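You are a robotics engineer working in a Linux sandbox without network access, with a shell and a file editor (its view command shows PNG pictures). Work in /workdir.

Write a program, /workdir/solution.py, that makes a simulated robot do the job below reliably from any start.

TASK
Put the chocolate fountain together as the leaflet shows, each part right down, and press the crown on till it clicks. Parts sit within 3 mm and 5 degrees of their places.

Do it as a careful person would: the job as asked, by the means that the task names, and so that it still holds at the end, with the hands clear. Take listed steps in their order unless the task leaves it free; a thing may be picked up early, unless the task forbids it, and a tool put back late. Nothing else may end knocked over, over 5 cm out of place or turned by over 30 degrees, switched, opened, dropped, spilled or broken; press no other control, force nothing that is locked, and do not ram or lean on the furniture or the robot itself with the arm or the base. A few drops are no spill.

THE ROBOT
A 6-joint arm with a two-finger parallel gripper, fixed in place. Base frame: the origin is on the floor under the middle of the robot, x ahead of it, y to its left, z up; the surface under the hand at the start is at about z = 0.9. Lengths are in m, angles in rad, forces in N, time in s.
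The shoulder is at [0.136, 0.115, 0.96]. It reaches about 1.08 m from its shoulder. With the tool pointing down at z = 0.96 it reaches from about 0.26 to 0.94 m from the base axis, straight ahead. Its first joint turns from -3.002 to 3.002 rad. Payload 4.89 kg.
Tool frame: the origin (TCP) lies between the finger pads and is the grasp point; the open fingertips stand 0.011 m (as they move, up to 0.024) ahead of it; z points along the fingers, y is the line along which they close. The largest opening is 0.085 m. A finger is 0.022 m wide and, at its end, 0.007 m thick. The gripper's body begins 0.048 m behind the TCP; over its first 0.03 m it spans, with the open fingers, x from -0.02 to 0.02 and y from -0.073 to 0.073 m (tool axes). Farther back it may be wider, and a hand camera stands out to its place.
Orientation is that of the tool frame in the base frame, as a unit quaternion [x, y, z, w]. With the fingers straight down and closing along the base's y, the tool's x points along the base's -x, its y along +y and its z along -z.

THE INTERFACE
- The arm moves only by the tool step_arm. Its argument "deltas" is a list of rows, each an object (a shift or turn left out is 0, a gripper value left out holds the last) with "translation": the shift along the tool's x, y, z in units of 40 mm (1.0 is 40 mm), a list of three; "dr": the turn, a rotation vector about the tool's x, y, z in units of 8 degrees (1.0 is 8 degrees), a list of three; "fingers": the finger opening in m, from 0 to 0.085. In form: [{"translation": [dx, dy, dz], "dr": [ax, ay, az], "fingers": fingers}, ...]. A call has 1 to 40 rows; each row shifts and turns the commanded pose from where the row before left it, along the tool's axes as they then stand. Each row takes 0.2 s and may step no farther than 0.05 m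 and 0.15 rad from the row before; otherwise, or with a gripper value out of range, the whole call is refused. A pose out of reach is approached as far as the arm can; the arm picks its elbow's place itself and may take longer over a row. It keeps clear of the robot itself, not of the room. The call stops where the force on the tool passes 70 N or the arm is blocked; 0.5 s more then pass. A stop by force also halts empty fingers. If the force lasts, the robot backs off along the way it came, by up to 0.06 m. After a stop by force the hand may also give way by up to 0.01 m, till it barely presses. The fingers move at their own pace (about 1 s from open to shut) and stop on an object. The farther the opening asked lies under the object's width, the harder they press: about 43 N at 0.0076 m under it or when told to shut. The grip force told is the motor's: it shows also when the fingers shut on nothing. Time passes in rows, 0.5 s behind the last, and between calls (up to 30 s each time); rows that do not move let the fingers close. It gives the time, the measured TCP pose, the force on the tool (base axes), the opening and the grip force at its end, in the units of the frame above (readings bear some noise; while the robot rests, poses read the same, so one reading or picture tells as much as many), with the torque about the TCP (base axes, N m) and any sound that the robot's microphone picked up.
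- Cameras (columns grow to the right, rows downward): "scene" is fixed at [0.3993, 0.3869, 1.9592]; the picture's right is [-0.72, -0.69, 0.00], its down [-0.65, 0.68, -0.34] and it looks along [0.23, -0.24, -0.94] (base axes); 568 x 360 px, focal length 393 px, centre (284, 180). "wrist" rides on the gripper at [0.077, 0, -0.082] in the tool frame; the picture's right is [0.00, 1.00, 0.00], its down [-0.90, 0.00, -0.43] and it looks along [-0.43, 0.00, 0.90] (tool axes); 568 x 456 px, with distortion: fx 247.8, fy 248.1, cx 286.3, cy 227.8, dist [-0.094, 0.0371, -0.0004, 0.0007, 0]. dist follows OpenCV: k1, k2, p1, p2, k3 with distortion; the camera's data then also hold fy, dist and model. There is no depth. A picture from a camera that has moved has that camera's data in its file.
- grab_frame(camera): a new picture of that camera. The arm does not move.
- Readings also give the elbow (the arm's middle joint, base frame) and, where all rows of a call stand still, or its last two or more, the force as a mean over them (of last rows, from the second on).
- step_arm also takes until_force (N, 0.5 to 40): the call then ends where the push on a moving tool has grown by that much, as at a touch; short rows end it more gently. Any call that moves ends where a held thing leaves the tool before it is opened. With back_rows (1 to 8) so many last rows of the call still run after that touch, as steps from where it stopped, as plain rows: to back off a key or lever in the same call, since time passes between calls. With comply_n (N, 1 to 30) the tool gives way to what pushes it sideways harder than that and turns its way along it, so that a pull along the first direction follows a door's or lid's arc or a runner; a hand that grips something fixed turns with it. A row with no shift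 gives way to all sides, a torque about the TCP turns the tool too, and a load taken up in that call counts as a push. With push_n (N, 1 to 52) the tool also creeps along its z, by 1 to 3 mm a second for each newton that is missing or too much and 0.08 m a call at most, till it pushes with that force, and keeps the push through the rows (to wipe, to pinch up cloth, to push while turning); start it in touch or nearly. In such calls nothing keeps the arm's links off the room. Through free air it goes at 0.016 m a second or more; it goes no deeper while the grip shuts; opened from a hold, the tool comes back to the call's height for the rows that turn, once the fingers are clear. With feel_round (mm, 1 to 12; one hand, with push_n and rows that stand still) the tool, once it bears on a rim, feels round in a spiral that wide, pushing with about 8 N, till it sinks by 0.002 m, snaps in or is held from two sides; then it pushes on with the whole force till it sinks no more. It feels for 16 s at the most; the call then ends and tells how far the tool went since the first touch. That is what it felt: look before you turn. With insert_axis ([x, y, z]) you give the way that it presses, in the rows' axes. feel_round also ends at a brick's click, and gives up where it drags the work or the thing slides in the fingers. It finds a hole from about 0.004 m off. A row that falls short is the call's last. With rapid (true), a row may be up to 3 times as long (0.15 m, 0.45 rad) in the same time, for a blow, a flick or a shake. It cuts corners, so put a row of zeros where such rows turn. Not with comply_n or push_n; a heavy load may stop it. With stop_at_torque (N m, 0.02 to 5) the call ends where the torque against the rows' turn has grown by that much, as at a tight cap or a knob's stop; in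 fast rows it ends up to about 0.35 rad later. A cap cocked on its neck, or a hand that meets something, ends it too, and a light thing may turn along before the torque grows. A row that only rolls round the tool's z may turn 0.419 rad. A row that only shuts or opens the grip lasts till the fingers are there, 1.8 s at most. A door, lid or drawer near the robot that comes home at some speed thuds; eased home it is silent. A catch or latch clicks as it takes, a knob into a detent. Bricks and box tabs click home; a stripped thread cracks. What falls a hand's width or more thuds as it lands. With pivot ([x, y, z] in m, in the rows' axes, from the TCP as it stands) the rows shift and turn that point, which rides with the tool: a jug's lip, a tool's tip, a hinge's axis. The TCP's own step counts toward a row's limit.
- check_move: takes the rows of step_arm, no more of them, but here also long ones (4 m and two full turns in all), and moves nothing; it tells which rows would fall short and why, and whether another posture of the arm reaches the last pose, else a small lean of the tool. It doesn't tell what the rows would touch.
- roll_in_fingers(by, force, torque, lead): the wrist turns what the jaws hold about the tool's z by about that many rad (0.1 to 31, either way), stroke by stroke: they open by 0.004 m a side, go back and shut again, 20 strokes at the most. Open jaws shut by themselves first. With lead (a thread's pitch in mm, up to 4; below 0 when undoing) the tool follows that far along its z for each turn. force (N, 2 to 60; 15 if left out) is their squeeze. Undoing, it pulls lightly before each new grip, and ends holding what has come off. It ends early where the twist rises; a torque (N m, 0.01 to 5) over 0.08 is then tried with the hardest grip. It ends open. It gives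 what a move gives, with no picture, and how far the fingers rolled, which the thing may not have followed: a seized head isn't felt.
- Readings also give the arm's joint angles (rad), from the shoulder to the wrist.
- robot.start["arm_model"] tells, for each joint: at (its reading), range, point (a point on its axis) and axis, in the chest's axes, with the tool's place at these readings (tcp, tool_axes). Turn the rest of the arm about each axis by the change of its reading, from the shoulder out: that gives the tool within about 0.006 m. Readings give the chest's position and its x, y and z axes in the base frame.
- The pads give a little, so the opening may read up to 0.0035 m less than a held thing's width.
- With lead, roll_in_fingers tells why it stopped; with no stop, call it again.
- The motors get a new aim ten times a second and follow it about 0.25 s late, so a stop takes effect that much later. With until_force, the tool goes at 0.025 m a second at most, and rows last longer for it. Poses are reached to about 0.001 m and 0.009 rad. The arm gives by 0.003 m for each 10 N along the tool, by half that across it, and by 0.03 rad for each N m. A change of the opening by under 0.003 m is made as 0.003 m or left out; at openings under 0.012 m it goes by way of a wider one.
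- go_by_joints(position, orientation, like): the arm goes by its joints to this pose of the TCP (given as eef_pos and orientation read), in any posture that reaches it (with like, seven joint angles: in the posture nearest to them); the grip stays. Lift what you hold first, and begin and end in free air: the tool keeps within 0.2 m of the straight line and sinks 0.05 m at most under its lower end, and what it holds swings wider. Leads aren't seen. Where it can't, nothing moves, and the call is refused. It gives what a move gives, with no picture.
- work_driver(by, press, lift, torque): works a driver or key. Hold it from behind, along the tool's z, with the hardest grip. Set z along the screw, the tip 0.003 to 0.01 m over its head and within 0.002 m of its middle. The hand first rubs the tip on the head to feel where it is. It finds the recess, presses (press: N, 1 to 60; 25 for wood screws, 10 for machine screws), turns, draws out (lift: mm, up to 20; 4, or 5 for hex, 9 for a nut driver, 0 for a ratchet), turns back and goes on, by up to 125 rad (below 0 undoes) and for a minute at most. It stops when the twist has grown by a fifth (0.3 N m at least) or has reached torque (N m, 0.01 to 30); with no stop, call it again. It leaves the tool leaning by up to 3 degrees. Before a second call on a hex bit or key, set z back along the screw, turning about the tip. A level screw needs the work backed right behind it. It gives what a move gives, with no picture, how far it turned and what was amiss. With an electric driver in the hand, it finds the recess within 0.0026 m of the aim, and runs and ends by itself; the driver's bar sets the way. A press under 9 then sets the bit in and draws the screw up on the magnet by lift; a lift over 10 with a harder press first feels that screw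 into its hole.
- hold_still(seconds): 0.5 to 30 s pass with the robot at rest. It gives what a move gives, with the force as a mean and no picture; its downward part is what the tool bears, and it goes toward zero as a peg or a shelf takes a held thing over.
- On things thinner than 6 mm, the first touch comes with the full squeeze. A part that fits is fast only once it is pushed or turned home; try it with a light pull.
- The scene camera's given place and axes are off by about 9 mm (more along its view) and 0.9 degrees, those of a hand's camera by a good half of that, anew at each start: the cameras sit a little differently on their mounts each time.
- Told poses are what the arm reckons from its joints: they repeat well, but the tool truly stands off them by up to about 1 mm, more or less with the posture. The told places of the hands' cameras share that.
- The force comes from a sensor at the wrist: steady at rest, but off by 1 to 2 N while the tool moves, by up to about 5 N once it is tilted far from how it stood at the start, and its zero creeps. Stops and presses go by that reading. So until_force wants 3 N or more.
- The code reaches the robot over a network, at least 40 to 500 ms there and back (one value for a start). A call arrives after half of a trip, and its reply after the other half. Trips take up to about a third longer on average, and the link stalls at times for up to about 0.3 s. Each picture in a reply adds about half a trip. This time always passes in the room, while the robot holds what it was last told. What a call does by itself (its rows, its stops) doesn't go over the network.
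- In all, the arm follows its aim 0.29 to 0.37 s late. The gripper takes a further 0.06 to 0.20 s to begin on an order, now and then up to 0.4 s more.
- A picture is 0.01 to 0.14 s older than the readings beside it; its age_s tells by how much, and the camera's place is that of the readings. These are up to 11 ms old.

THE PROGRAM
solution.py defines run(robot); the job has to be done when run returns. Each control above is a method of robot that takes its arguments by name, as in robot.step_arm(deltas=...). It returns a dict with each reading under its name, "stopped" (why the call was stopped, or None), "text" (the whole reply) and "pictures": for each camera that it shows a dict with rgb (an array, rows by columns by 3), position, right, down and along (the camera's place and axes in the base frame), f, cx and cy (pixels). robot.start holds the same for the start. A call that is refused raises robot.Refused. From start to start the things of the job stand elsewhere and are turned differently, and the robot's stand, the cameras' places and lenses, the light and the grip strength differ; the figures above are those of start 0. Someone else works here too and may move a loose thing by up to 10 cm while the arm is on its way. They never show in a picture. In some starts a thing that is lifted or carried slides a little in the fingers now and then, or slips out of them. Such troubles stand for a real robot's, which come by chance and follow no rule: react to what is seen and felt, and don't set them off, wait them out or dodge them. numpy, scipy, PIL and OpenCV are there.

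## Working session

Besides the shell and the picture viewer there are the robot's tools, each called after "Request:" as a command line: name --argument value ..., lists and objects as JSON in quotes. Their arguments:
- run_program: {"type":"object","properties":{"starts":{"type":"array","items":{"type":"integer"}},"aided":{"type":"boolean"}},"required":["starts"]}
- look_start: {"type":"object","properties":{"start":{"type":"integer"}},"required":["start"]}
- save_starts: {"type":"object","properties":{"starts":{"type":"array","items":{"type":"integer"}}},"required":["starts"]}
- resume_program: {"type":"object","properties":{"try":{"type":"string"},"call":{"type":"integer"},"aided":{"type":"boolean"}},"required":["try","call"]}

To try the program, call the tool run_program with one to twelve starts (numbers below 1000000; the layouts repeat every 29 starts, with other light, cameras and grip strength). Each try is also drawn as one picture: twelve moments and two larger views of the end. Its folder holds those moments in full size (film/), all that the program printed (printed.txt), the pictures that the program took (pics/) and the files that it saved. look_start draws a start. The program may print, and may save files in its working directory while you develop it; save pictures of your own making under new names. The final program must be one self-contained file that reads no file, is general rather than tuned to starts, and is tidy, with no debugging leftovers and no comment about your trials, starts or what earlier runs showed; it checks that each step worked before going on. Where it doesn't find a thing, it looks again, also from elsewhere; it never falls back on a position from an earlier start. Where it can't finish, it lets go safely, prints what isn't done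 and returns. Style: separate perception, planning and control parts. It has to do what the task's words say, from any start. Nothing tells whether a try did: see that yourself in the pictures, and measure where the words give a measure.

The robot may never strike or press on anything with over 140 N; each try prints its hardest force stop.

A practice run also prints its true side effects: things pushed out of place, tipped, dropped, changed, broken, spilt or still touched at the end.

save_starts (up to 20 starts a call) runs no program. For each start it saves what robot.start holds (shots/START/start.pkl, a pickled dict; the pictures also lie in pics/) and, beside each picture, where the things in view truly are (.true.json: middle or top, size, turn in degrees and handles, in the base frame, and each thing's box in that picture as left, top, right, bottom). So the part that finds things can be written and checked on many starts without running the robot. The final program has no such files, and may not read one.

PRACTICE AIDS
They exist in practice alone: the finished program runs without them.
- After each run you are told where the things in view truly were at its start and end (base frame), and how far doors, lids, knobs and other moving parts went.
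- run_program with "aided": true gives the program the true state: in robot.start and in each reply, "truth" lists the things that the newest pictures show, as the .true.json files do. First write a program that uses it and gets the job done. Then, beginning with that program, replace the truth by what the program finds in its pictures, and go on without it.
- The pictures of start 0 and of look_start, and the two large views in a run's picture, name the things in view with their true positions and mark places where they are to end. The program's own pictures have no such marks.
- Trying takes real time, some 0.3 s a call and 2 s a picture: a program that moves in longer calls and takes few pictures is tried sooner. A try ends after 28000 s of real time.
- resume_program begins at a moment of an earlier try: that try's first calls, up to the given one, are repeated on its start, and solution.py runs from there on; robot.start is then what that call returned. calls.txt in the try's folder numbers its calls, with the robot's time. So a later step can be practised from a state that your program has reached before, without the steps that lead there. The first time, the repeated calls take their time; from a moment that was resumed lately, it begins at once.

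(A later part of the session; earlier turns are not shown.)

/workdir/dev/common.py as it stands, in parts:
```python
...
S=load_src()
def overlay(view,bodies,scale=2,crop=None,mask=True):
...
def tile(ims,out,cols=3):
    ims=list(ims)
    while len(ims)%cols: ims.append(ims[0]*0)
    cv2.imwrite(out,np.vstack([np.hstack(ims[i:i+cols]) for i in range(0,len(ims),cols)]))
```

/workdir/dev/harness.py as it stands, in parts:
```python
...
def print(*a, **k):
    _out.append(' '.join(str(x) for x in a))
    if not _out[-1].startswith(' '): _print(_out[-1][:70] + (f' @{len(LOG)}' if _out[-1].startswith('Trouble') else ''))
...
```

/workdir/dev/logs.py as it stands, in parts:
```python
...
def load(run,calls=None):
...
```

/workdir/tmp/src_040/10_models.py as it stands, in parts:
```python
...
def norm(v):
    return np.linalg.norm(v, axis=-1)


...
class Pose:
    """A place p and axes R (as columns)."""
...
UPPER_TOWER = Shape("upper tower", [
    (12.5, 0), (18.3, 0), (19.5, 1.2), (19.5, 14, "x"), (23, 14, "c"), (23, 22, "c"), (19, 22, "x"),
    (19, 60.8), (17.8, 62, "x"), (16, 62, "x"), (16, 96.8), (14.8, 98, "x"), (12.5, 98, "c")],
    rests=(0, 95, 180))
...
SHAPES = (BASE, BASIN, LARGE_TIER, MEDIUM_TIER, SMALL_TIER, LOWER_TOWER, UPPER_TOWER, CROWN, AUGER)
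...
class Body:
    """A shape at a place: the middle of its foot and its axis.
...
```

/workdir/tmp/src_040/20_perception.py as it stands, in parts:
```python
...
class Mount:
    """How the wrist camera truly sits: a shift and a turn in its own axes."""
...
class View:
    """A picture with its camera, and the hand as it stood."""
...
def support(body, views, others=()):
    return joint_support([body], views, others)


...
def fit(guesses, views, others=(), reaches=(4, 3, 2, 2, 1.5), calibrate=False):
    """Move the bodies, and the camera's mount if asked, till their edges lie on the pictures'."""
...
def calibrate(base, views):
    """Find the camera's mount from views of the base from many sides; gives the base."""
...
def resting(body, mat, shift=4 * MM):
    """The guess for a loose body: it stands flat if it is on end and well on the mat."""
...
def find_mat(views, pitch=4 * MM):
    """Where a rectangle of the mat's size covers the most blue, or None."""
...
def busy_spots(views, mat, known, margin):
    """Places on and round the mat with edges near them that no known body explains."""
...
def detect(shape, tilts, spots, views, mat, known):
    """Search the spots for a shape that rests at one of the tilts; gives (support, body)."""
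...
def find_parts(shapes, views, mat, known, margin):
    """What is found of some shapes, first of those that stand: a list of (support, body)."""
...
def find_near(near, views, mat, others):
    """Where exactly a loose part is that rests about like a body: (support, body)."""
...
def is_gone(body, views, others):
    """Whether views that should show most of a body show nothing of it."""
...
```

View /workdir/tmp/m.png

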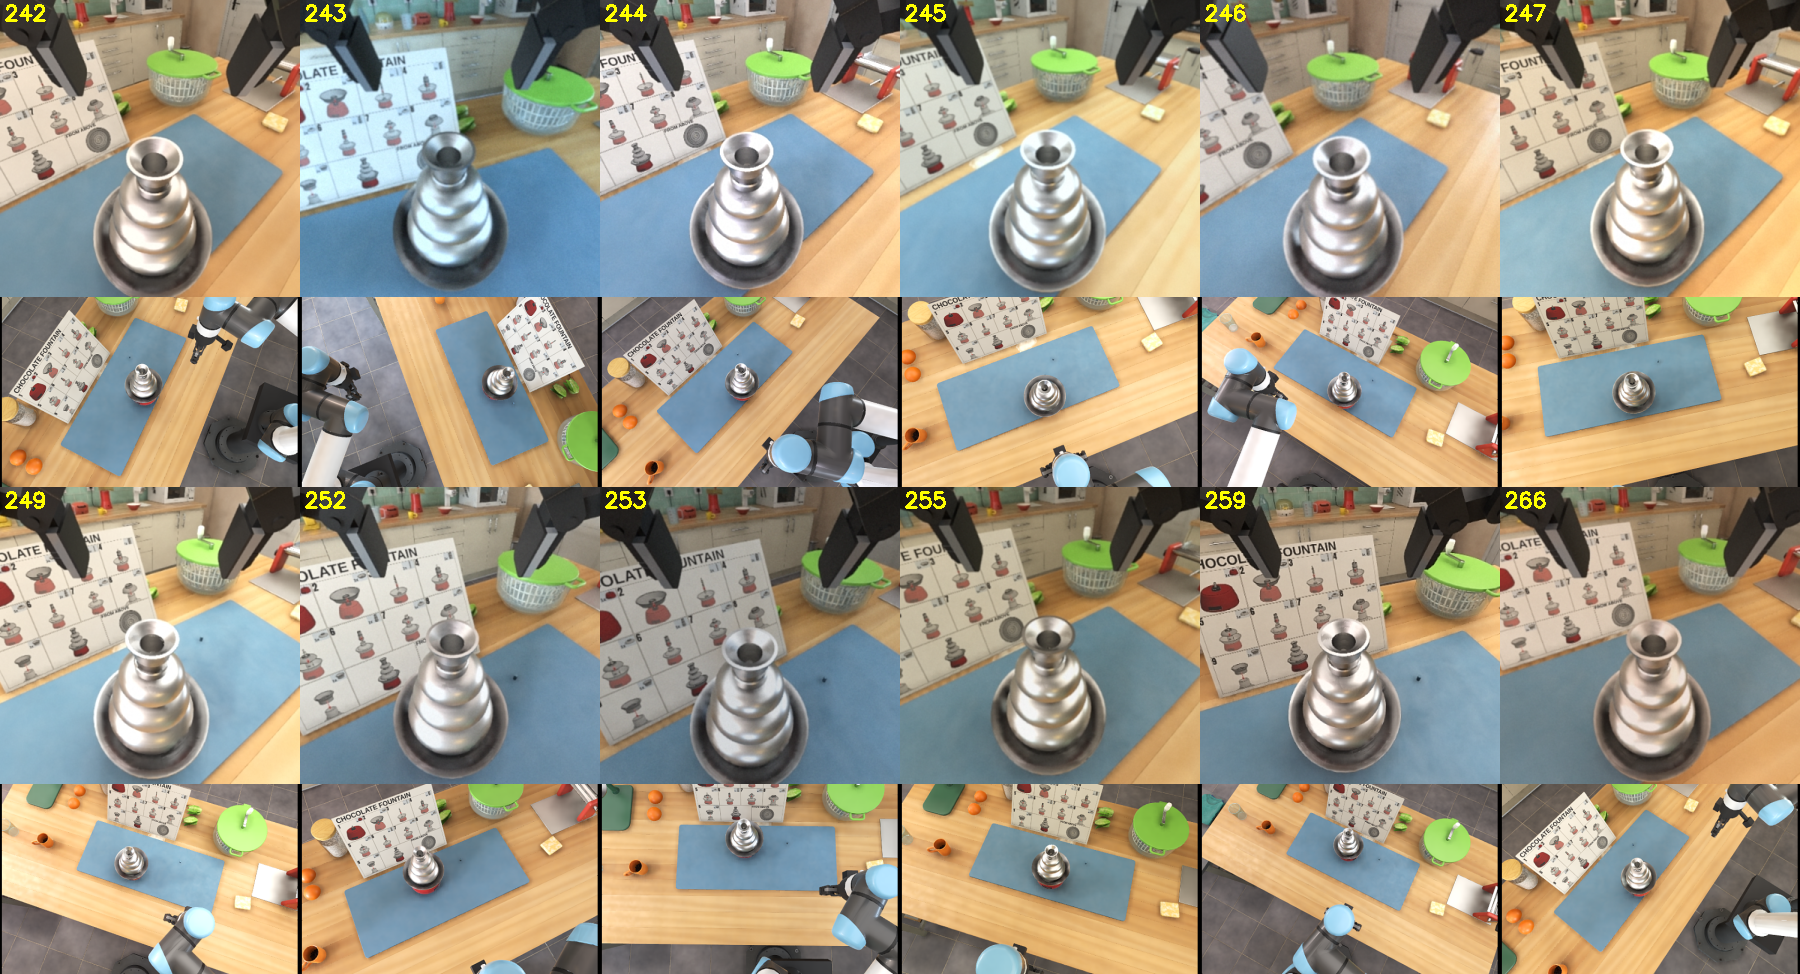

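View /workdir/runs/040_start253/film.png

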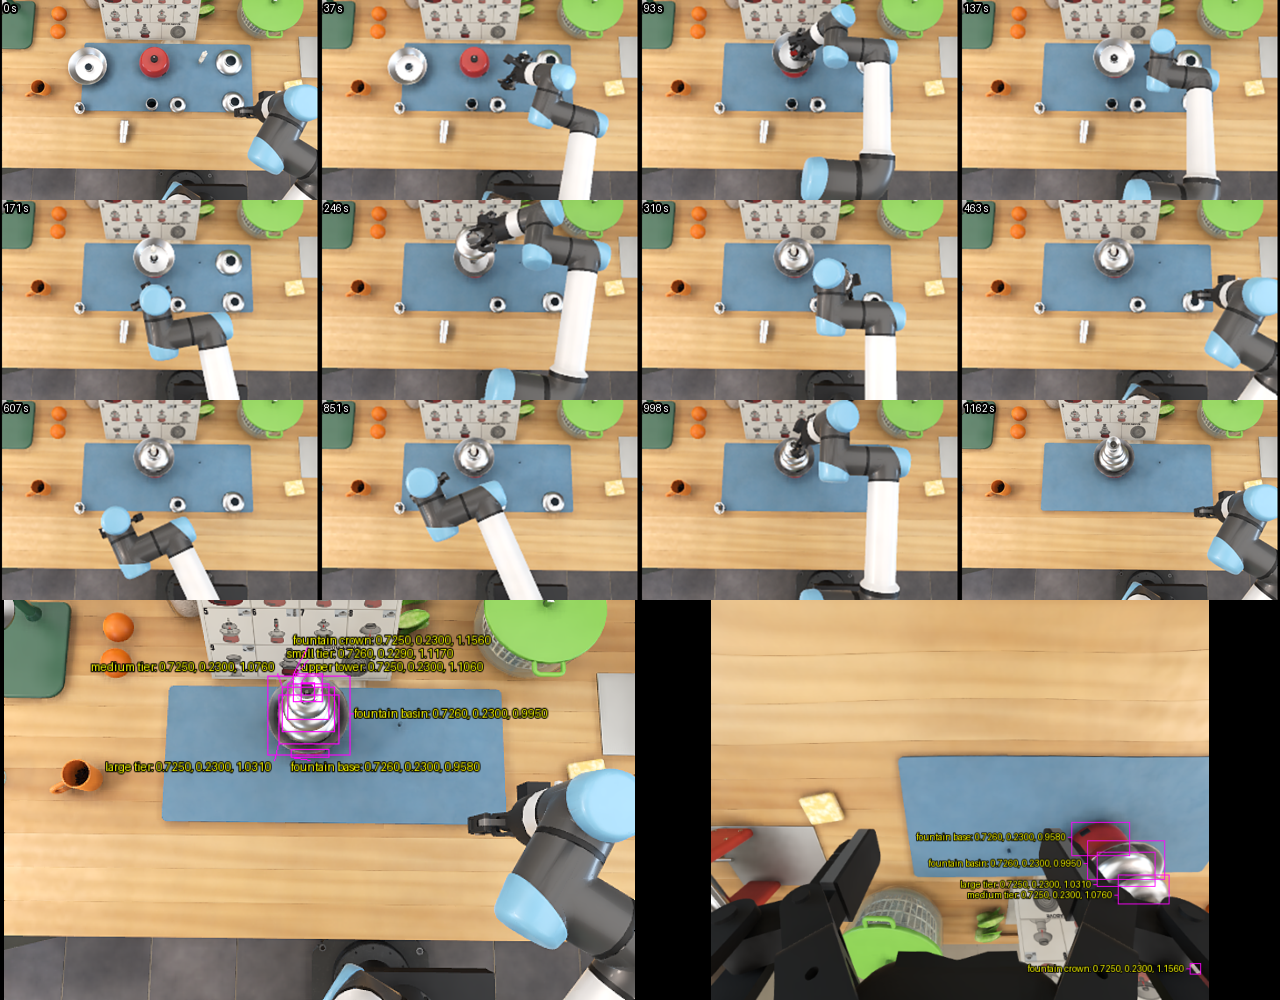

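View /workdir/tmp/auger_check.png

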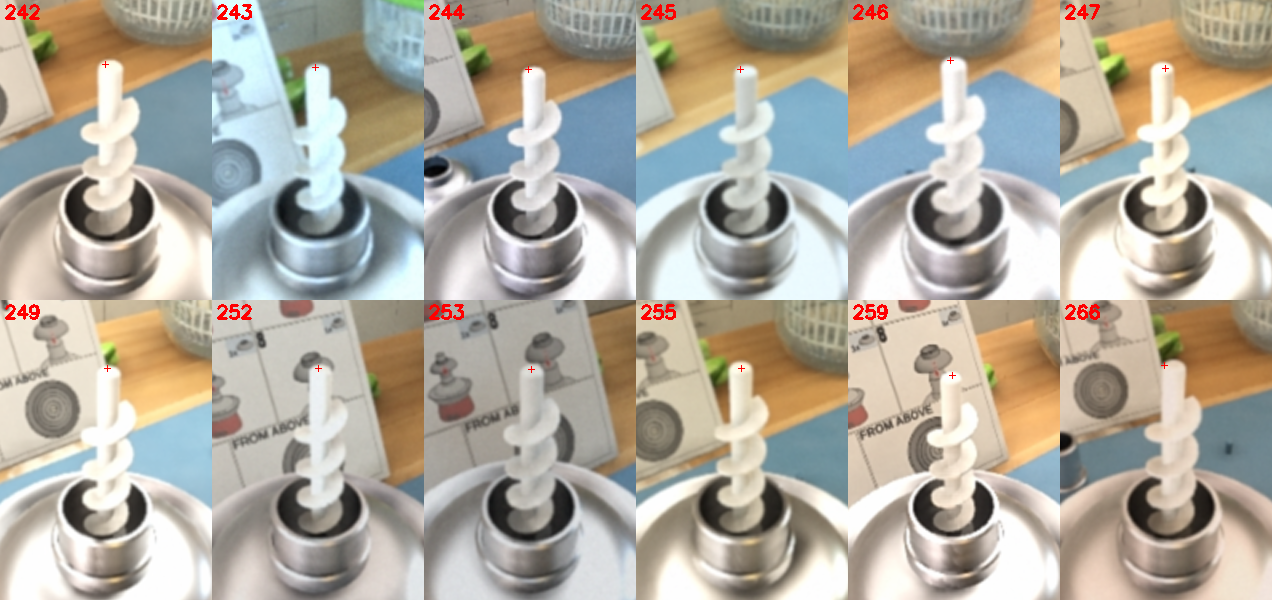

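```bash
cd /workdir; cat > dev/probe.py <<'E'
def run(robot):
    s = robot.grab_frame(camera="wrist")
    print([(t["name"], t["centre"], t["tilt"]) for t in s["truth"] if t["name"] in ("auger", "fountain base", "lower tower")])
E
python3 - <<'E'
import json,glob,numpy as np
np.set_printoptions(precision=3,suppress=True)
for run in ('040_start266',):
    calls=[l.split() for l in open(f'/workdir/runs/{run}/calls.txt')]
    g=[c for c in calls if c[-1]=='grab_frame'][1:]
    fs=sorted(glob.glob(f'/workdir/runs/{run}/pics/*wrist.json'))[1:]
    for c,f in zip(g,fs):
        j=json.load(open(f)); print(c[0],c[1],f[-14:-11],np.array(j['position']),np.array(j['along']))
E
```

```text
3 3.2 003 [0.545 0.008 1.342] [ 0.58   0.001 -0.815]
5 6.4 006 [0.548 0.259 1.342] [ 0.58   0.    -0.815]
7 9.8 008 [0.477 0.508 1.31 ] [ 0.711 -0.002 -0.704]
9 15.0 011 [0.65  0.297 1.216] [ 0.131  0.724 -0.677]
11 20.4 014 [0.499 0.335 1.216] [ 0.141 -0.079 -0.987]
14 32.9 018 [0.404 0.273 1.133] [ 0.909  0.001 -0.416]
16 37.2 021 [0.655 0.224 1.215] [ 0.126 -0.726 -0.676]
18 41.0 023 [0.545 0.164 1.215] [ 0.084  0.146 -0.986]
20 60.0 026 [0.528 0.239 1.219] [ 0.515  0.262 -0.816]
22 64.0 028 [0.618 0.209 1.163] [-0.072  0.575 -0.815]
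25 68.0 032 [0.598 0.205 1.135] [ 0.048  0.419 -0.907]
36 86.9 046 [0.634 0.162 1.14 ] [ 0.198  0.747 -0.634]
38 92.1 049 [0.554 0.333 1.14 ] [ 0.696 -0.329 -0.639]
40 96.1 051 [0.7  0.46 1.17] [ 0.571  0.418 -0.706]
43 104.5 056 [0.809 0.54  1.103] [-0.005  0.253 -0.968]
48 118.5 063 [0.633 0.162 1.141] [ 0.2    0.744 -0.638]
50 123.7 065 [0.554 0.333 1.14 ] [ 0.698 -0.328 -0.636]
53 129.8 069 [0.531 0.02  1.341] [ 0.579 -0.005 -0.815]
56 134.1 072 [0.532 0.27  1.342] [ 0.58  -0.003 -0.815]
58 137.7 075 [0.459 0.52  1.309] [ 0.713 -0.002 -0.701]
60 142.2 077 [0.65  0.307 1.216] [ 0.125  0.726 -0.677]
62 149.4 080 [0.65  0.232 1.216] [ 0.122 -0.727 -0.675]
64 156.3 082 [0.666 0.442 1.189] [ 0.467  0.34  -0.816]
67 163.1 086 [0.739 0.497 1.103] [-0.129  0.211 -0.969]
72 171.8 092 [0.74  0.496 1.084] [-0.132  0.217 -0.967]
74 175.8 094 [0.665 0.282 1.18 ] [-0.123  0.211 -0.97 ]
77 180.3 098 [0.662 0.285 1.139] [-0.117  0.205 -0.972]
85 196.0 107 [0.633 0.162 1.141] [ 0.2    0.742 -0.639]
87 201.2 110 [0.553 0.332 1.14 ] [ 0.701 -0.322 -0.637]
89 206.1 112 [ 0.728 -0.026  1.141] [ 0.533  0.736 -0.417]
91 211.2 114 [0.688 0.227 1.14 ] [ 0.738 -0.533 -0.414]
95 216.8 119 [0.752 0.172 1.169] [ 0.552 -0.344 -0.76 ]
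100 225.7 125 [0.751 0.172 1.123] [ 0.558 -0.345 -0.755]
102 229.7 127 [0.571 0.306 1.231] [ 0.63  -0.167 -0.758]
105 233.9 130 [0.57  0.306 1.194] [ 0.631 -0.167 -0.758]
113 248.3 139 [0.634 0.163 1.177] [ 0.196  0.744 -0.639]
115 253.7 142 [0.554 0.334 1.177] [ 0.697 -0.329 -0.638]
118 260.3 145 [0.768 0.189 1.198] [ 0.685  0.178 -0.707]
122 270.4 150 [0.885 0.212 1.157] [ 0.287  0.291 -0.913]
127 278.9 155 [0.883 0.211 1.139] [ 0.293  0.291 -0.911]
129 283.6 158 [0.654 0.264 1.369] [ 0.212  0.357 -0.91 ]
132 293.3 161 [0.655 0.264 1.199] [ 0.212  0.357 -0.91 ]
142 314.8 172 [0.632 0.162 1.248] [ 0.2    0.742 -0.64 ]
144 320.0 175 [0.553 0.332 1.248] [ 0.698 -0.328 -0.637]
147 325.7 178 [0.737 0.005 1.189] [ 0.578  0.005 -0.816]
150 332.5 181 [ 0.828 -0.013  1.1  ] [-0.011  0.411 -0.911]
155 340.4 187 [ 0.828 -0.013  1.1  ] [-0.011  0.411 -0.911]
157 346.1 189 [0.674 0.265 1.329] [-0.212  0.35  -0.912]
160 353.8 192 [0.676 0.26  1.209] [-0.219  0.374 -0.901]
170 373.1 203 [0.633 0.161 1.207] [ 0.201  0.744 -0.637]
172 378.3 206 [0.554 0.332 1.207] [ 0.697 -0.329 -0.637]
174 382.6 208 [0.728 0.272 1.22 ] [ 0.537  0.22  -0.815]
177 389.6 211 [0.809 0.318 1.167] [-0.043  0.157 -0.987]
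182 398.5 217 [0.809 0.317 1.143] [-0.045  0.159 -0.986]
184 403.1 219 [0.663 0.289 1.4  ] [-0.044  0.159 -0.986]
187 410.0 222 [0.662 0.289 1.306] [-0.037  0.164 -0.986]
196 427.4 232 [0.635 0.16  1.212] [ 0.203  0.743 -0.638]
198 433.2 234 [0.556 0.331 1.212] [ 0.698 -0.331 -0.634]
201 439.2 237 [ 0.503 -0.034  1.185] [ 0.581 -0.043 -0.813]
203 443.2 240 [ 0.564 -0.106  1.129] [ 0.242  0.527 -0.815]
206 451.4 243 [ 0.581 -0.05   1.096] [-0.159  0.258 -0.953]
211 460.6 248 [ 0.583 -0.05   1.097] [-0.134  0.252 -0.958]
213 465.8 250 [0.675 0.262 1.34 ] [-0.201  0.356 -0.913]
216 472.0 254 [0.674 0.265 1.261] [-0.192  0.33  -0.924]
226 491.6 264 [0.633 0.16  1.287] [ 0.209  0.745 -0.633]
228 496.8 267 [0.555 0.331 1.288] [ 0.699 -0.325 -0.637]
231 501.8 270 [0.535 0.095 1.186] [ 0.572  0.115 -0.812]
234 508.2 273 [0.63  0.105 1.098] [-0.165  0.287 -0.944]
239 516.7 278 [0.63  0.104 1.098] [-0.164  0.287 -0.944]
241 521.4 280 [0.669 0.271 1.339] [-0.086  0.316 -0.945]
244 526.2 284 [0.67  0.269 1.299] [-0.096  0.329 -0.94 ]
252 543.6 292 [0.634 0.162 1.257] [ 0.205  0.741 -0.639]
254 548.9 294 [0.554 0.332 1.257] [ 0.699 -0.33  -0.635]
256 553.7 297 [0.569 0.544 1.162] [ 0.489  0.519 -0.701]
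259 560.7 300 [0.673 0.636 1.089] [ 0.146 -0.08  -0.986]
264 569.4 305 [0.673 0.636 1.082] [ 0.141 -0.083 -0.987]
266 574.6 307 [0.674 0.272 1.337] [ 0.117 -0.122 -0.986]
269 579.2 310 [0.674 0.272 1.299] [ 0.124 -0.117 -0.985]
277 593.0 319 [0.634 0.162 1.298] [ 0.202  0.742 -0.639]
279 598.2 321 [0.555 0.333 1.298] [ 0.695 -0.331 -0.639]
294 623.6 337 [0.634 0.161 1.298] [ 0.199  0.745 -0.637]
296 628.8 339 [0.554 0.333 1.297] [ 0.699 -0.33  -0.634]
```

```bash
cd /workdir; cp dev/probe.py solution.py; python3 - <<'E'
import json,glob,numpy as np
np.set_printoptions(precision=3,suppress=True)
for run in ('040_start253',):
    calls=[l.split() for l in open(f'/workdir/runs/{run}/calls.txt')]
    g=[c for c in calls if c[-1]=='grab_frame'][1:]
    fs=sorted(glob.glob(f'/workdir/runs/{run}/pics/*wrist.json'))[1:]
    for c,f in zip(g,fs):
        j=json.load(open(f))
        if float(c[1])<75 or 250<float(c[1])<900: print(c[0],c[1],f[-14:-11],np.array(j['position']),np.array(j['along']))
E
```

```text
3 2.2 003 [ 0.443 -0.079  1.341] [ 0.58  -0.005 -0.815]
5 5.2 005 [0.443 0.17  1.341] [ 0.579 -0.004 -0.816]
7 8.9 008 [0.443 0.42  1.341] [ 0.579 -0.004 -0.816]
9 14.1 011 [0.538 0.202 1.215] [ 0.128  0.726 -0.676]
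11 18.9 013 [0.606 0.289 1.213] [ 0.141 -0.086 -0.986]
14 27.6 017 [0.509 0.227 1.13 ] [ 0.909 -0.001 -0.416]
17 32.7 021 [0.538 0.13  1.214] [ 0.128 -0.727 -0.674]
19 36.7 023 [0.652 0.118 1.213] [ 0.079  0.142 -0.987]
22 74.6 028 [0.632 0.47  1.189] [ 0.446  0.369 -0.816]
113 253.2 138 [0.726 0.212 1.212] [ 0.002  0.406 -0.914]
123 272.5 149 [0.682 0.114 1.205] [ 0.277  0.72  -0.636]
125 277.4 152 [0.622 0.294 1.207] [ 0.659 -0.4   -0.638]
127 281.9 154 [0.349 0.295 1.181] [ 0.406  0.415 -0.815]
129 285.7 156 [0.445 0.296 1.124] [-0.25   0.519 -0.817]
131 292.1 159 [ 0.431 -0.08   1.341] [ 0.579  0.    -0.816]
133 295.1 161 [0.432 0.17  1.341] [ 0.579 -0.001 -0.816]
136 299.2 164 [0.431 0.421 1.342] [ 0.579  0.001 -0.815]
138 303.4 166 [0.549 0.207 1.215] [ 0.131  0.726 -0.675]
140 310.3 169 [0.55  0.135 1.215] [ 0.128 -0.725 -0.677]
142 329.5 172 [0.347 0.297 1.179] [ 0.41   0.411 -0.814]
144 333.3 174 [0.451 0.284 1.164] [-0.249  0.521 -0.816]
147 343.6 177 [ 0.629 -0.121  1.321] [ 0.216 -0.373 -0.902]
150 347.6 181 [ 0.379 -0.071  1.322] [ 0.215 -0.373 -0.902]
152 350.9 183 [0.344 0.171 1.321] [ 0.433 -0.006 -0.901]
155 355.5 186 [0.378 0.412 1.321] [ 0.218  0.369 -0.903]
157 358.3 188 [0.593 0.401 1.303] [ 0.292  0.501 -0.815]
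160 379.4 192 [ 0.658 -0.279  1.242] [ 0.431 -0.002 -0.902]
162 382.2 194 [ 0.657 -0.054  1.242] [ 0.432 -0.003 -0.902]
165 386.0 197 [0.657 0.17  1.243] [ 0.432 -0.002 -0.902]
167 389.8 199 [0.6   0.395 1.228] [ 0.577 -0.003 -0.817]
170 393.6 202 [0.552 0.577 1.202] [ 0.691  0.188 -0.698]
172 396.0 204 [0.407 0.62  1.242] [ 0.43   0.003 -0.903]
174 398.7 207 [0.466 0.395 1.246] [ 0.27   0.003 -0.963]
177 402.5 210 [0.467 0.171 1.247] [ 0.265 -0.008 -0.964]
180 406.3 213 [ 0.467 -0.054  1.247] [ 0.263 -0.005 -0.965]
182 409.3 215 [ 0.466 -0.28   1.246] [ 0.272 -0.004 -0.962]
184 437.8 218 [0.35  0.293 1.18 ] [ 0.406  0.412 -0.816]
186 441.7 220 [0.452 0.281 1.165] [-0.252  0.525 -0.813]
191 451.7 225 [0.684 0.114 1.21 ] [ 0.272  0.721 -0.638]
193 456.8 227 [0.621 0.294 1.21 ] [ 0.663 -0.399 -0.633]
195 463.1 230 [ 0.431 -0.079  1.341] [ 0.583 -0.005 -0.813]
197 466.1 232 [0.431 0.171 1.341] [ 0.582 -0.004 -0.813]
199 469.2 234 [0.431 0.42  1.34 ] [ 0.581 -0.003 -0.814]
201 473.9 236 [0.55  0.207 1.214] [ 0.128  0.727 -0.675]
203 480.9 238 [0.55  0.134 1.214] [ 0.131 -0.728 -0.673]
205 499.9 241 [0.349 0.295 1.179] [ 0.405  0.41  -0.817]
207 503.8 243 [0.451 0.283 1.163] [-0.251  0.52  -0.816]
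209 512.0 245 [ 0.629 -0.121  1.321] [ 0.213 -0.374 -0.903]
211 514.9 247 [ 0.38  -0.071  1.321] [ 0.214 -0.374 -0.902]
213 518.3 249 [0.345 0.171 1.321] [ 0.428  0.001 -0.904]
216 522.9 252 [0.379 0.412 1.321] [ 0.213  0.372 -0.903]
218 525.6 254 [0.594 0.401 1.303] [ 0.286  0.504 -0.815]
221 545.9 258 [ 0.657 -0.28   1.243] [ 0.427  0.001 -0.904]
224 549.7 261 [ 0.658 -0.055  1.242] [ 0.427 -0.003 -0.904]
227 553.5 264 [0.657 0.17  1.242] [ 0.435  0.005 -0.901]
230 558.3 267 [0.6   0.397 1.227] [ 0.584 -0.002 -0.812]
233 562.0 270 [0.552 0.578 1.203] [ 0.689  0.182 -0.702]
235 564.4 272 [0.407 0.62  1.242] [ 0.435  0.004 -0.9  ]
237 567.2 274 [0.466 0.395 1.246] [ 0.266  0.001 -0.964]
239 569.9 276 [0.466 0.17  1.246] [ 0.267  0.002 -0.964]
242 573.7 280 [ 0.467 -0.055  1.247] [ 0.267 -0.001 -0.964]
244 576.5 282 [ 0.466 -0.28   1.247] [ 0.267 -0.001 -0.964]
247 603.2 285 [0.349 0.294 1.181] [ 0.407  0.412 -0.815]
249 606.9 288 [0.452 0.282 1.166] [-0.254  0.52  -0.815]
251 612.1 290 [0.683 0.115 1.211] [ 0.275  0.719 -0.638]
253 617.3 292 [0.621 0.294 1.21 ] [ 0.661 -0.401 -0.634]
255 624.1 294 [ 0.431 -0.079  1.342] [ 0.579 -0.004 -0.816]
257 627.0 296 [0.43  0.171 1.342] [ 0.579 -0.005 -0.816]
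259 630.2 298 [0.431 0.421 1.341] [ 0.578 -0.005 -0.816]
261 634.9 300 [0.55  0.207 1.215] [ 0.127  0.724 -0.678]
263 641.9 303 [0.55  0.134 1.215] [ 0.125 -0.729 -0.673]
265 661.9 305 [0.348 0.296 1.178] [ 0.404  0.413 -0.816]
267 665.7 307 [0.45  0.284 1.163] [-0.252  0.518 -0.818]
269 674.1 309 [ 0.628 -0.121  1.322] [ 0.217 -0.376 -0.901]
272 678.3 313 [ 0.378 -0.071  1.321] [ 0.214 -0.375 -0.902]
274 681.6 315 [0.344 0.171 1.321] [ 0.429 -0.006 -0.903]
277 686.2 318 [0.379 0.411 1.322] [ 0.213  0.37  -0.904]
279 689.1 320 [0.594 0.4   1.303] [ 0.289  0.504 -0.814]
282 710.1 323 [ 0.658 -0.279  1.243] [ 0.425 -0.005 -0.905]
285 713.9 327 [ 0.657 -0.055  1.242] [ 0.433 -0.001 -0.901]
287 716.8 329 [0.657 0.17  1.242] [ 0.433 -0.002 -0.901]
290 721.9 332 [0.6   0.395 1.227] [ 0.582  0.005 -0.813]
292 724.7 334 [0.552 0.578 1.204] [ 0.688  0.185 -0.701]
294 727.3 336 [0.407 0.62  1.242] [ 0.433  0.001 -0.902]
296 730.0 338 [0.466 0.395 1.246] [ 0.272 -0.    -0.962]
299 733.8 341 [0.467 0.171 1.248] [ 0.264 -0.001 -0.965]
301 736.5 343 [ 0.467 -0.055  1.247] [ 0.263 -0.001 -0.965]
303 739.3 345 [ 0.467 -0.28   1.247] [ 0.263 -0.001 -0.965]
305 767.7 348 [0.35  0.295 1.183] [ 0.401  0.414 -0.817]
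307 771.5 350 [0.452 0.282 1.167] [-0.253  0.523 -0.814]
309 776.2 352 [0.35  0.295 1.182] [ 0.404  0.411 -0.817]
311 780.0 354 [0.446 0.295 1.125] [-0.248  0.523 -0.816]
314 788.6 357 [0.266 0.372 1.02 ] [ 0.867 -0.084 -0.492]
319 798.6 362 [0.266 0.375 0.99 ] [ 0.869 -0.099 -0.485]
321 806.2 364 [0.692 0.195 1.366] [ 0.404  0.397 -0.824]
324 812.7 368 [0.695 0.197 1.275] [ 0.378  0.384 -0.843]
327 818.1 371 [0.695 0.197 1.355] [ 0.378  0.384 -0.843]
329 822.3 373 [0.538 0.34  1.163] [ 0.271  0.468 -0.842]
336 840.2 380 [0.683 0.114 1.212] [ 0.279  0.715 -0.641]
339 846.2 383 [0.622 0.294 1.21 ] [ 0.657 -0.402 -0.638]
341 850.6 385 [0.489 0.324 1.218] [ 0.461  0.347 -0.817]
344 857.9 389 [0.565 0.37  1.167] [-0.088  0.322 -0.943]
349 866.1 394 [0.565 0.37  1.144] [-0.087  0.322 -0.943]
351 870.6 396 [0.725 0.221 1.373] [ 0.085  0.32  -0.944]
354 877.1 399 [0.724 0.222 1.278] [ 0.084  0.312 -0.947]
363 894.8 408 [0.683 0.114 1.211] [ 0.275  0.72  -0.637]
365 899.9 411 [0.622 0.294 1.211] [ 0.659 -0.4   -0.637]
```

Request:
resume_program --try "040_start266" --call 172 --aided true

```text
start 266: the program ran to its end; ended at 379 s after 1 calls; force stops 0; side effects: none; picture: runs/041_start266/film.png
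truly, at the start (base frame, m): fountain base middle [0.609, 0.281, 0.955], turned 176.0 degrees; fountain basin middle [0.81, 0.54, 0.925], turned -90.0 degrees; auger middle [0.835, 0.12, 0.984], turned -90.0 degrees; lower tower middle [0.898, 0.225, 0.953], turned 87.0 degrees; upper tower middle [0.813, 0.307, 0.957], turned 67.0 degrees; large tier middle [0.827, 0.006, 0.925], turned 83.0 degrees; medium tier middle [0.593, -0.039, 0.923], turned 12.0 degrees; small tier middle [0.624, 0.114, 0.922], turned 100.0 degrees; fountain crown middle [0.663, 0.643, 0.919], turned 107.0 degrees
truly, at the end (base frame, m): fountain base middle [0.665, 0.281, 0.958], turned 176.0 degrees; fountain basin middle [0.665, 0.281, 0.995], turned -97.0 degrees; auger middle [0.665, 0.281, 1.066], turned -73.0 degrees; lower tower middle [0.666, 0.281, 1.026], turned 102.0 degrees; upper tower middle [0.813, 0.307, 0.957], turned 67.0 degrees; large tier middle [0.666, 0.281, 1.031], turned 112.0 degrees; medium tier middle [0.593, -0.039, 0.923], turned 12.0 degrees; small tier middle [0.624, 0.114, 0.922], turned 100.0 degrees; fountain crown middle [0.663, 0.643, 0.919], turned 107.0 degrees; blue draining board middle [0.765, 0.27, 0.912], turned -90.0 degrees; fountain leaflet middle [1.04, 0.35, 1.033], turned -90.0 degrees
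truly, parts that move: salad spinner lid turns from 0 (shut) to 100 (open) degrees: -0 at the start, -0 to -0 on the way, -0 at the end; spinner basket turns from 0 (shut) to 360 (open) degrees: 0 at the start, 0 to 0 on the way, 0 at the end
[('fountain base', [0.665, 0.281, 0.958], 0), ('auger', [0.665, 0.281, 1.066], 0), ('lower tower', [0.666, 0.281, 1.026], 0)]
```

```bash
cd /workdir; cp tmp/solution_040.py solution.py; cat dev/logs.py dev/common.py | head -80; python3 - <<'E'
import json,glob,cv2,numpy as np
fs=[f'/workdir/runs/040_start253/pics/{n}_wrist.png' for n in ('154','156','174','357','368','373')]
ims=[cv2.putText(cv2.imread(f)[::-1,::-1].copy(),f[-13:-10],(5,25),0,.8,(0,255,255),2) for f in fs]
cv2.imwrite('/workdir/tmp/m.png',np.vstack([np.hstack(ims[:3]),np.hstack(ims[3:])]))
E
```

```text
from common import *
from scipy.spatial.transform import Rotation
NAMES={'fountain base':S.BASE,'fountain basin':S.BASIN,'auger':S.AUGER,'lower tower':S.LOWER_TOWER,'upper tower':S.UPPER_TOWER,'large tier':S.LARGE_TIER,'medium tier':S.MEDIUM_TIER,'small tier':S.SMALL_TIER,'fountain crown':S.CROWN}
def load(run,calls=None):
    start,log=pickle.load(open(f'/workdir/runs/{run}/log.pkl','rb'))
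    mount=S.Mount();views=[];scene=[];last=start
    files=iter([f for f in sorted(glob.glob(f'/workdir/runs/{run}/pics/*.png')) if not os.path.basename(f).startswith('000')])
    for i,(n,kw,o) in enumerate(log):
        if n=='grab_frame':
            pic=o['pictures'][kw['camera']]
            if 'rgb' not in pic: pic['rgb']=cv2.imread(next(files))[:,:,::-1]
            if calls is not None and i+1 not in calls: continue
            if kw['camera']=='wrist':
                v=S.View(o['pictures']['wrist'],mount,S.Pose(np.array(last['eef_pos']),Rotation.from_quat(last['orientation']).as_matrix()),last['opening']);v.call=i+1;v.truth=o.get('truth');views.append(v)
            else: scene.append(S.View(o['pictures']['scene'],S.Mount()))
        elif 'eef_pos' in o: last=o
    return start,log,views,scene
import sys,glob,pickle,json,types,os
import numpy as np,cv2
np.set_printoptions(precision=2,suppress=True,linewidth=160)
def load_src():
    m=types.ModuleType('S');sys.modules['S']=m
    src=''.join(open(f).read() for f in sorted(glob.glob('/workdir/src/*.py')))
    open('/workdir/tmp/_S.py','w').write(src)
    exec(compile(src,'/workdir/tmp/_S.py','exec'),m.__dict__);return m
S=load_src()
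def overlay(view,bodies,scale=2,crop=None,mask=True):
    im=np.uint8(np.clip(view.image,0,255))[:,:,::-1].copy()
    if mask:
        e=cv2.morphologyEx(np.uint8(view.free),cv2.MORPH_GRADIENT,np.ones((2,2),np.uint8))>0; im[e]=(255,0,255)
    im=cv2.resize(im,None,fx=scale,fy=scale,interpolation=cv2.INTER_CUBIC)
    for b in bodies:
        e=S.outline(view,b,bodies)
        if not len(e.uv): continue
        off,w=S.find_edges(view,e,2)
        for p,o,k in zip(e.uv,off,w):
            cv2.circle(im,tuple(np.int32(((p+.5)*scale-.5)*16).tolist()),14,(0,255,0) if k>0 and abs(o)<.7 else (0,0,255),-1,cv2.LINE_AA,4)
    if crop: im=im[int(crop[1]*scale):int(crop[3]*scale),int(crop[0]*scale):int(crop[2]*scale)]
    return im[::-1,::-1].copy()
def tile(ims,out,cols=3):
    ims=list(ims)
    while len(ims)%cols: ims.append(ims[0]*0)
    cv2.imwrite(out,np.vstack([np.hstack(ims[i:i+cols]) for i in range(0,len(ims),cols)]))
```

View /workdir/tmp/m.png

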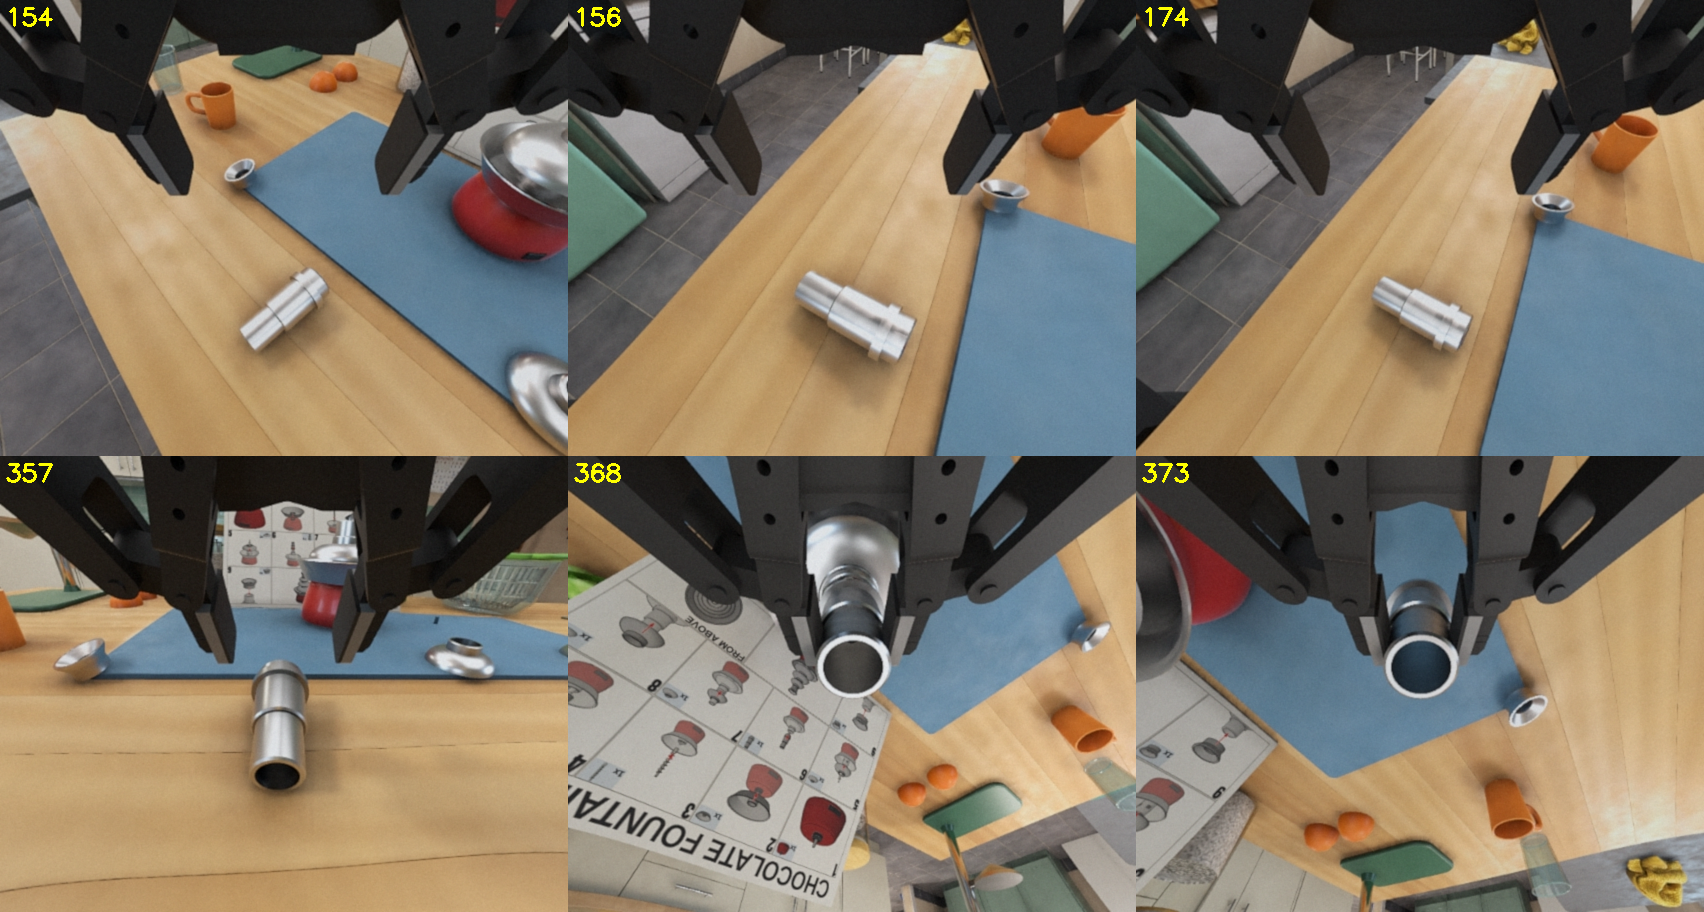

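```bash
cd /workdir/dev; cat > u253.py <<'E'
from common import *
RUN='/workdir/runs/040_start253'
mount=S.Mount()
def view(n,opening=.0853,run=None):
    f=f'{run or RUN}/pics/{int(n):03d}_wrist'; c=json.load(open(f+'.json')); c['rgb']=cv2.imread(f+'.png')[:,:,::-1]
    A=np.array([c[k] for k in('right','down','along')]).T
    R=S.Rotation.from_matrix(A@np.array([[0,1,0],[-.9,0,-.43],[-.43,0,.9]])).as_matrix()
    return S.View(c,mount,S.Pose(np.array(c['position'])-R@S.CAMERA,R),opening)
first=[view(n) for n in (3,5,8,11,13,17,21,23)]
mat=S.find_mat(first[:3])
base=S.calibrate(S.Body(S.BASE,np.array([.726,.23,.908]),S.UP),first)
if __name__=='__main__':
    print(mount.error*[1e3,1e3,1e3,57.3,57.3,57.3],base.middle*1e3,mat)
    show=lambda b:f'{b.middle*1e3} {b.axis} tilt {b.tilt/S.DEG:.1f}'
    ims=[]
    for tour,close in (((3,5,8,11,13,17,21,23),(154,156)),((159,161,164,166,169),(172,174)),((192,194,197,199,202,204,207,210,213,215),(218,220))):
        vs=[view(n) for n in tour]; cl=[view(n) for n in close]
        spots=S.busy_spots(vs,mat,[base],.08); spots=spots[S.norm(spots-[.414,.361])<.1]
        s,b=S.detect(S.UPPER_TOWER,S.UPPER_TOWER.rests,spots,vs,mat,[base]); print('detect',round(s,2),show(b))
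        for q in (b,b.flipped):
            s,n=S.find_near(q,cl,mat,[base]); print('  near',round(s,2),[round(S.support(n,[v]),2) for v in cl],show(n))
        n=S.find_near(b,cl,mat,[base])[1]
        ims+=[overlay(v,[n],3,(184,60,384,230)) for v in cl]
    tile(ims,'/workdir/tmp/m.png')
E
python3 u253.py
```

```text
[ 1.16  8.29  3.7  -0.51  0.18  0.34] [726.46 229.47 958.23] Mat(centre=array([0.65, 0.17]), azimuth=np.float64(0.0))
detect 0.57 [412.79 360.86 918.03] [-0.99  0.08 -0.08] tilt 94.5
  near 0.56 [np.float64(0.57), np.float64(0.5)] [413.27 360.13 919.45] [-1.    0.07 -0.  ] tilt 90.2
  near 0.1 [np.float64(0.02), np.float64(0.15)] [414.64 360.81 913.93] [ 1.   -0.02  0.06] tilt 86.4
detect 0.5 [411.91 360.08 917.73] [-1.    0.07 -0.06] tilt 93.3
  near 0.56 [np.float64(0.58), np.float64(0.5)] [413.1  359.98 920.61] [-1.    0.08 -0.03] tilt 91.6
  near 0.03 [np.float64(0.05), np.float64(0.01)] [414.35 359.99 914.07] [1.   0.   0.06] tilt 86.8
detect 0.52 [413.77 359.98 918.72] [-0.99  0.08 -0.09] tilt 95.3
  near 0.55 [np.float64(0.55), np.float64(0.5)] [413.45 359.91 919.24] [-1.    0.08 -0.02] tilt 91.0
  near 0.15 [np.float64(0.21), np.float64(0.08)] [413.65 360.74 911.94] [1.   0.01 0.03] tilt 88.3
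```

View /workdir/tmp/m.png

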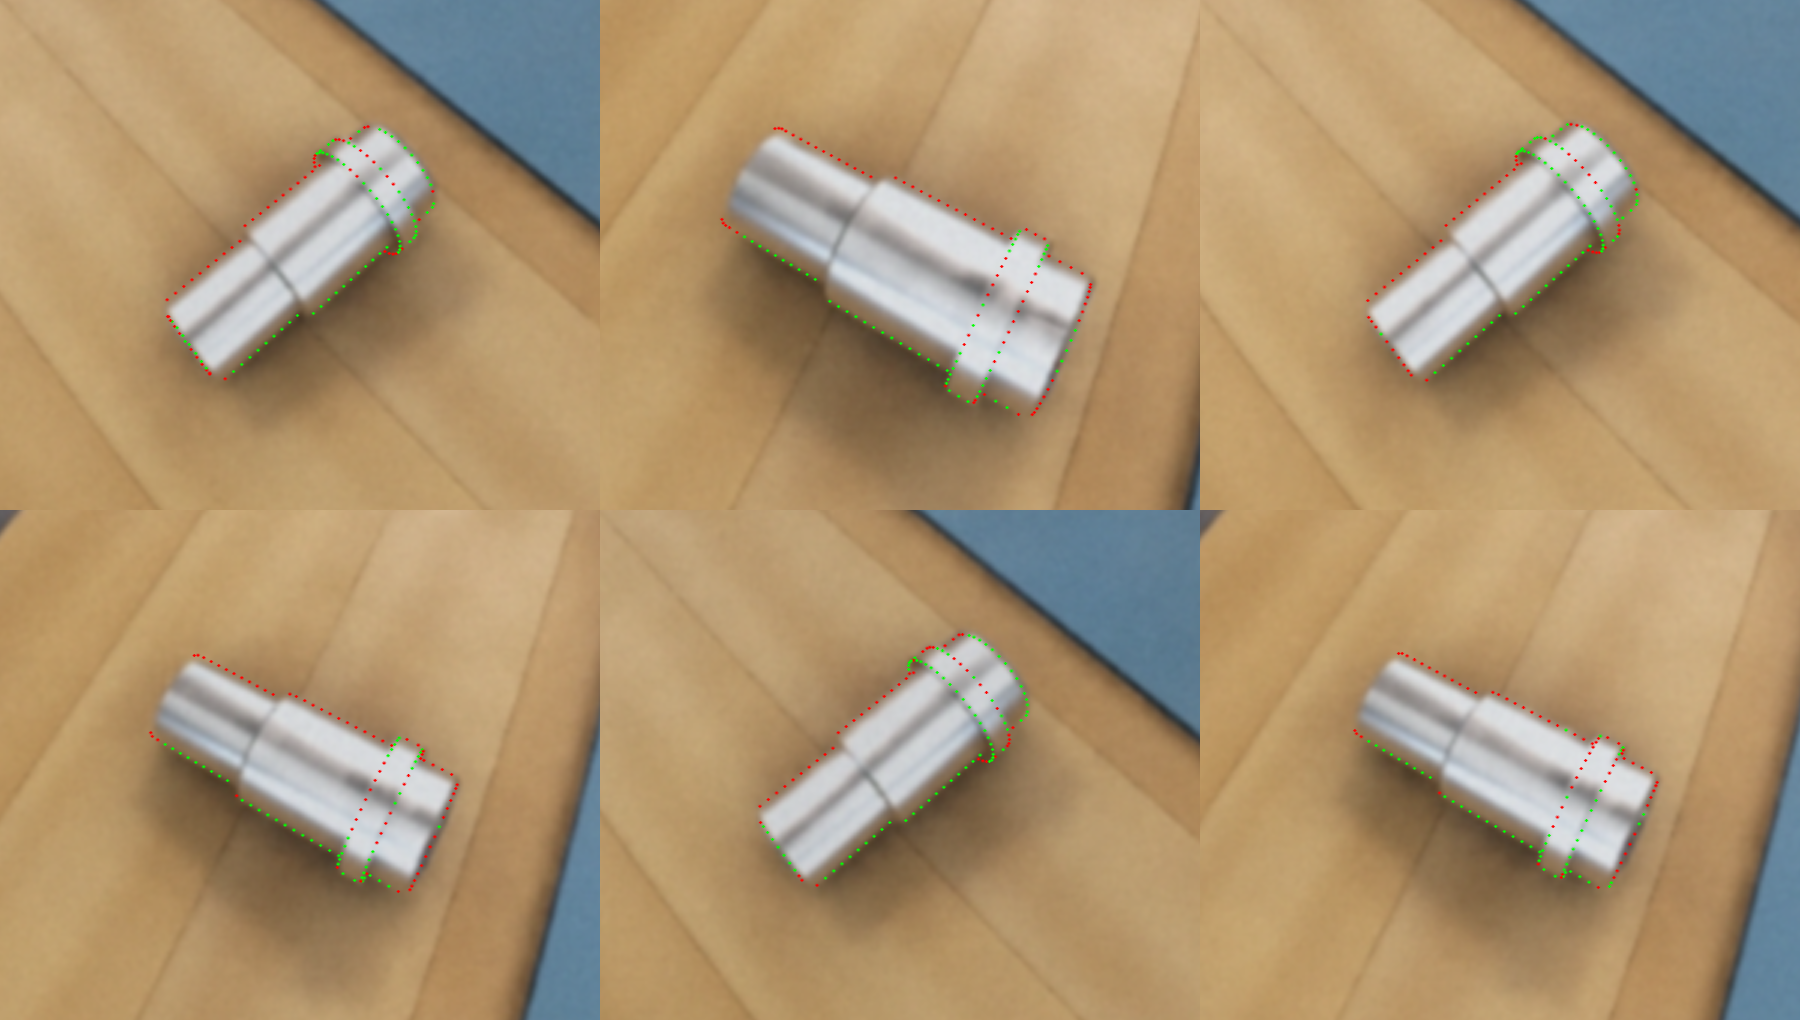

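```bash
cd /workdir/dev; cat > u253b.py <<'E'
from u253 import *
S.truth_error=lambda b:''
show=lambda b:f'{b.middle*1e3} {b.axis} tilt {b.tilt/S.DEG:.1f}'
found=S.find_parts(S.SHAPES[1:],first,mat,[base],.08)
for s,b in found: print(b.shape.name,round(s,2),show(b))
bodies=S.fit([S.resting(b,mat) for b in [base]+[b for s,b in found]],first,calibrate=True)
print(mount.error*[1e3,1e3,1e3,57.3,57.3,57.3])
t=[b for b in bodies if b.shape is S.UPPER_TOWER][0]; others=[b for b in bodies if b is not t]
print(show(t))
ims=[]
for close in ((154,156),(172,174),(218,220),(352,354)):
    cl=[view(n) for n in close]
    print(close,'gone',S.is_gone(t,cl,others))
    s,n=S.find_near(t,cl,mat,others); print('  near',round(s,2),[round(S.support(n,[v],others),2) for v in cl],show(n))
    ims+=[overlay(v,[n],3,(184,60,384,230)) for v in cl]
tile(ims[:6],'/workdir/tmp/m.png')
E
python3 u253b.py
```

```text
     detect basin True 0.85
     detect large tier True 0.76
     detect medium tier True 0.79
     detect small tier True 0.72
     detect lower tower True 0.73
     detect upper tower True 0.2
     detect crown True 0.47
     detect auger True 0.79
     detect upper tower False 0.57
     detect crown False 0.65
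basin 0.85 [703.61 530.32 924.48] [-0.01 -0.01  1.  ] tilt 0.6
large tier 0.76 [ 734.39 -115.22  926.67] [ 0.01 -0.02  1.  ] tilt 1.1
medium tier 0.79 [ 549.14 -128.38  924.16] [-0.01 -0.03  1.  ] tilt 2.0
small tier 0.72 [536.15 123.82 924.27] [ 0.02 -0.05  1.  ] tilt 3.0
lower tower 0.73 [529.97 237.31 953.13] [-0.  0.  1.] tilt 0.2
auger 0.79 [734.35  19.82 984.59] [-0.    0.01  1.  ] tilt 0.4
upper tower 0.57 [412.79 360.86 918.03] [-0.99  0.08 -0.08] tilt 94.5
crown 0.65 [516.35 557.39 916.17] [-0.21  0.24  0.95] tilt 18.3
[ 1.52  7.85  4.47 -0.56  0.12  0.27]
[412.81 361.2  917.23] [-0.99  0.08 -0.08] tilt 94.5
     seen upper tower 0.47
(154, 156) gone False
  near 0.38 [np.float64(0.16), np.float64(0.54)] [414.13 360.73 913.04] [-0.99  0.07 -0.09] tilt 95.2
     seen upper tower 0.38
(172, 174) gone False
  near 0.55 [np.float64(0.51), np.float64(0.54)] [414.36 360.22 917.63] [-0.99  0.08 -0.11] tilt 96.2
     seen upper tower 0.38
(218, 220) gone False
  near 0.38 [np.float64(0.19), np.float64(0.51)] [412.98 359.98 914.9 ] [-1.    0.05 -0.05] tilt 92.9
     seen upper tower 0.39
(352, 354) gone False
  near 0.31 [np.float64(0.04), np.float64(0.51)] [413.41 360.99 912.5 ] [-1.    0.07 -0.06] tilt 93.7
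```

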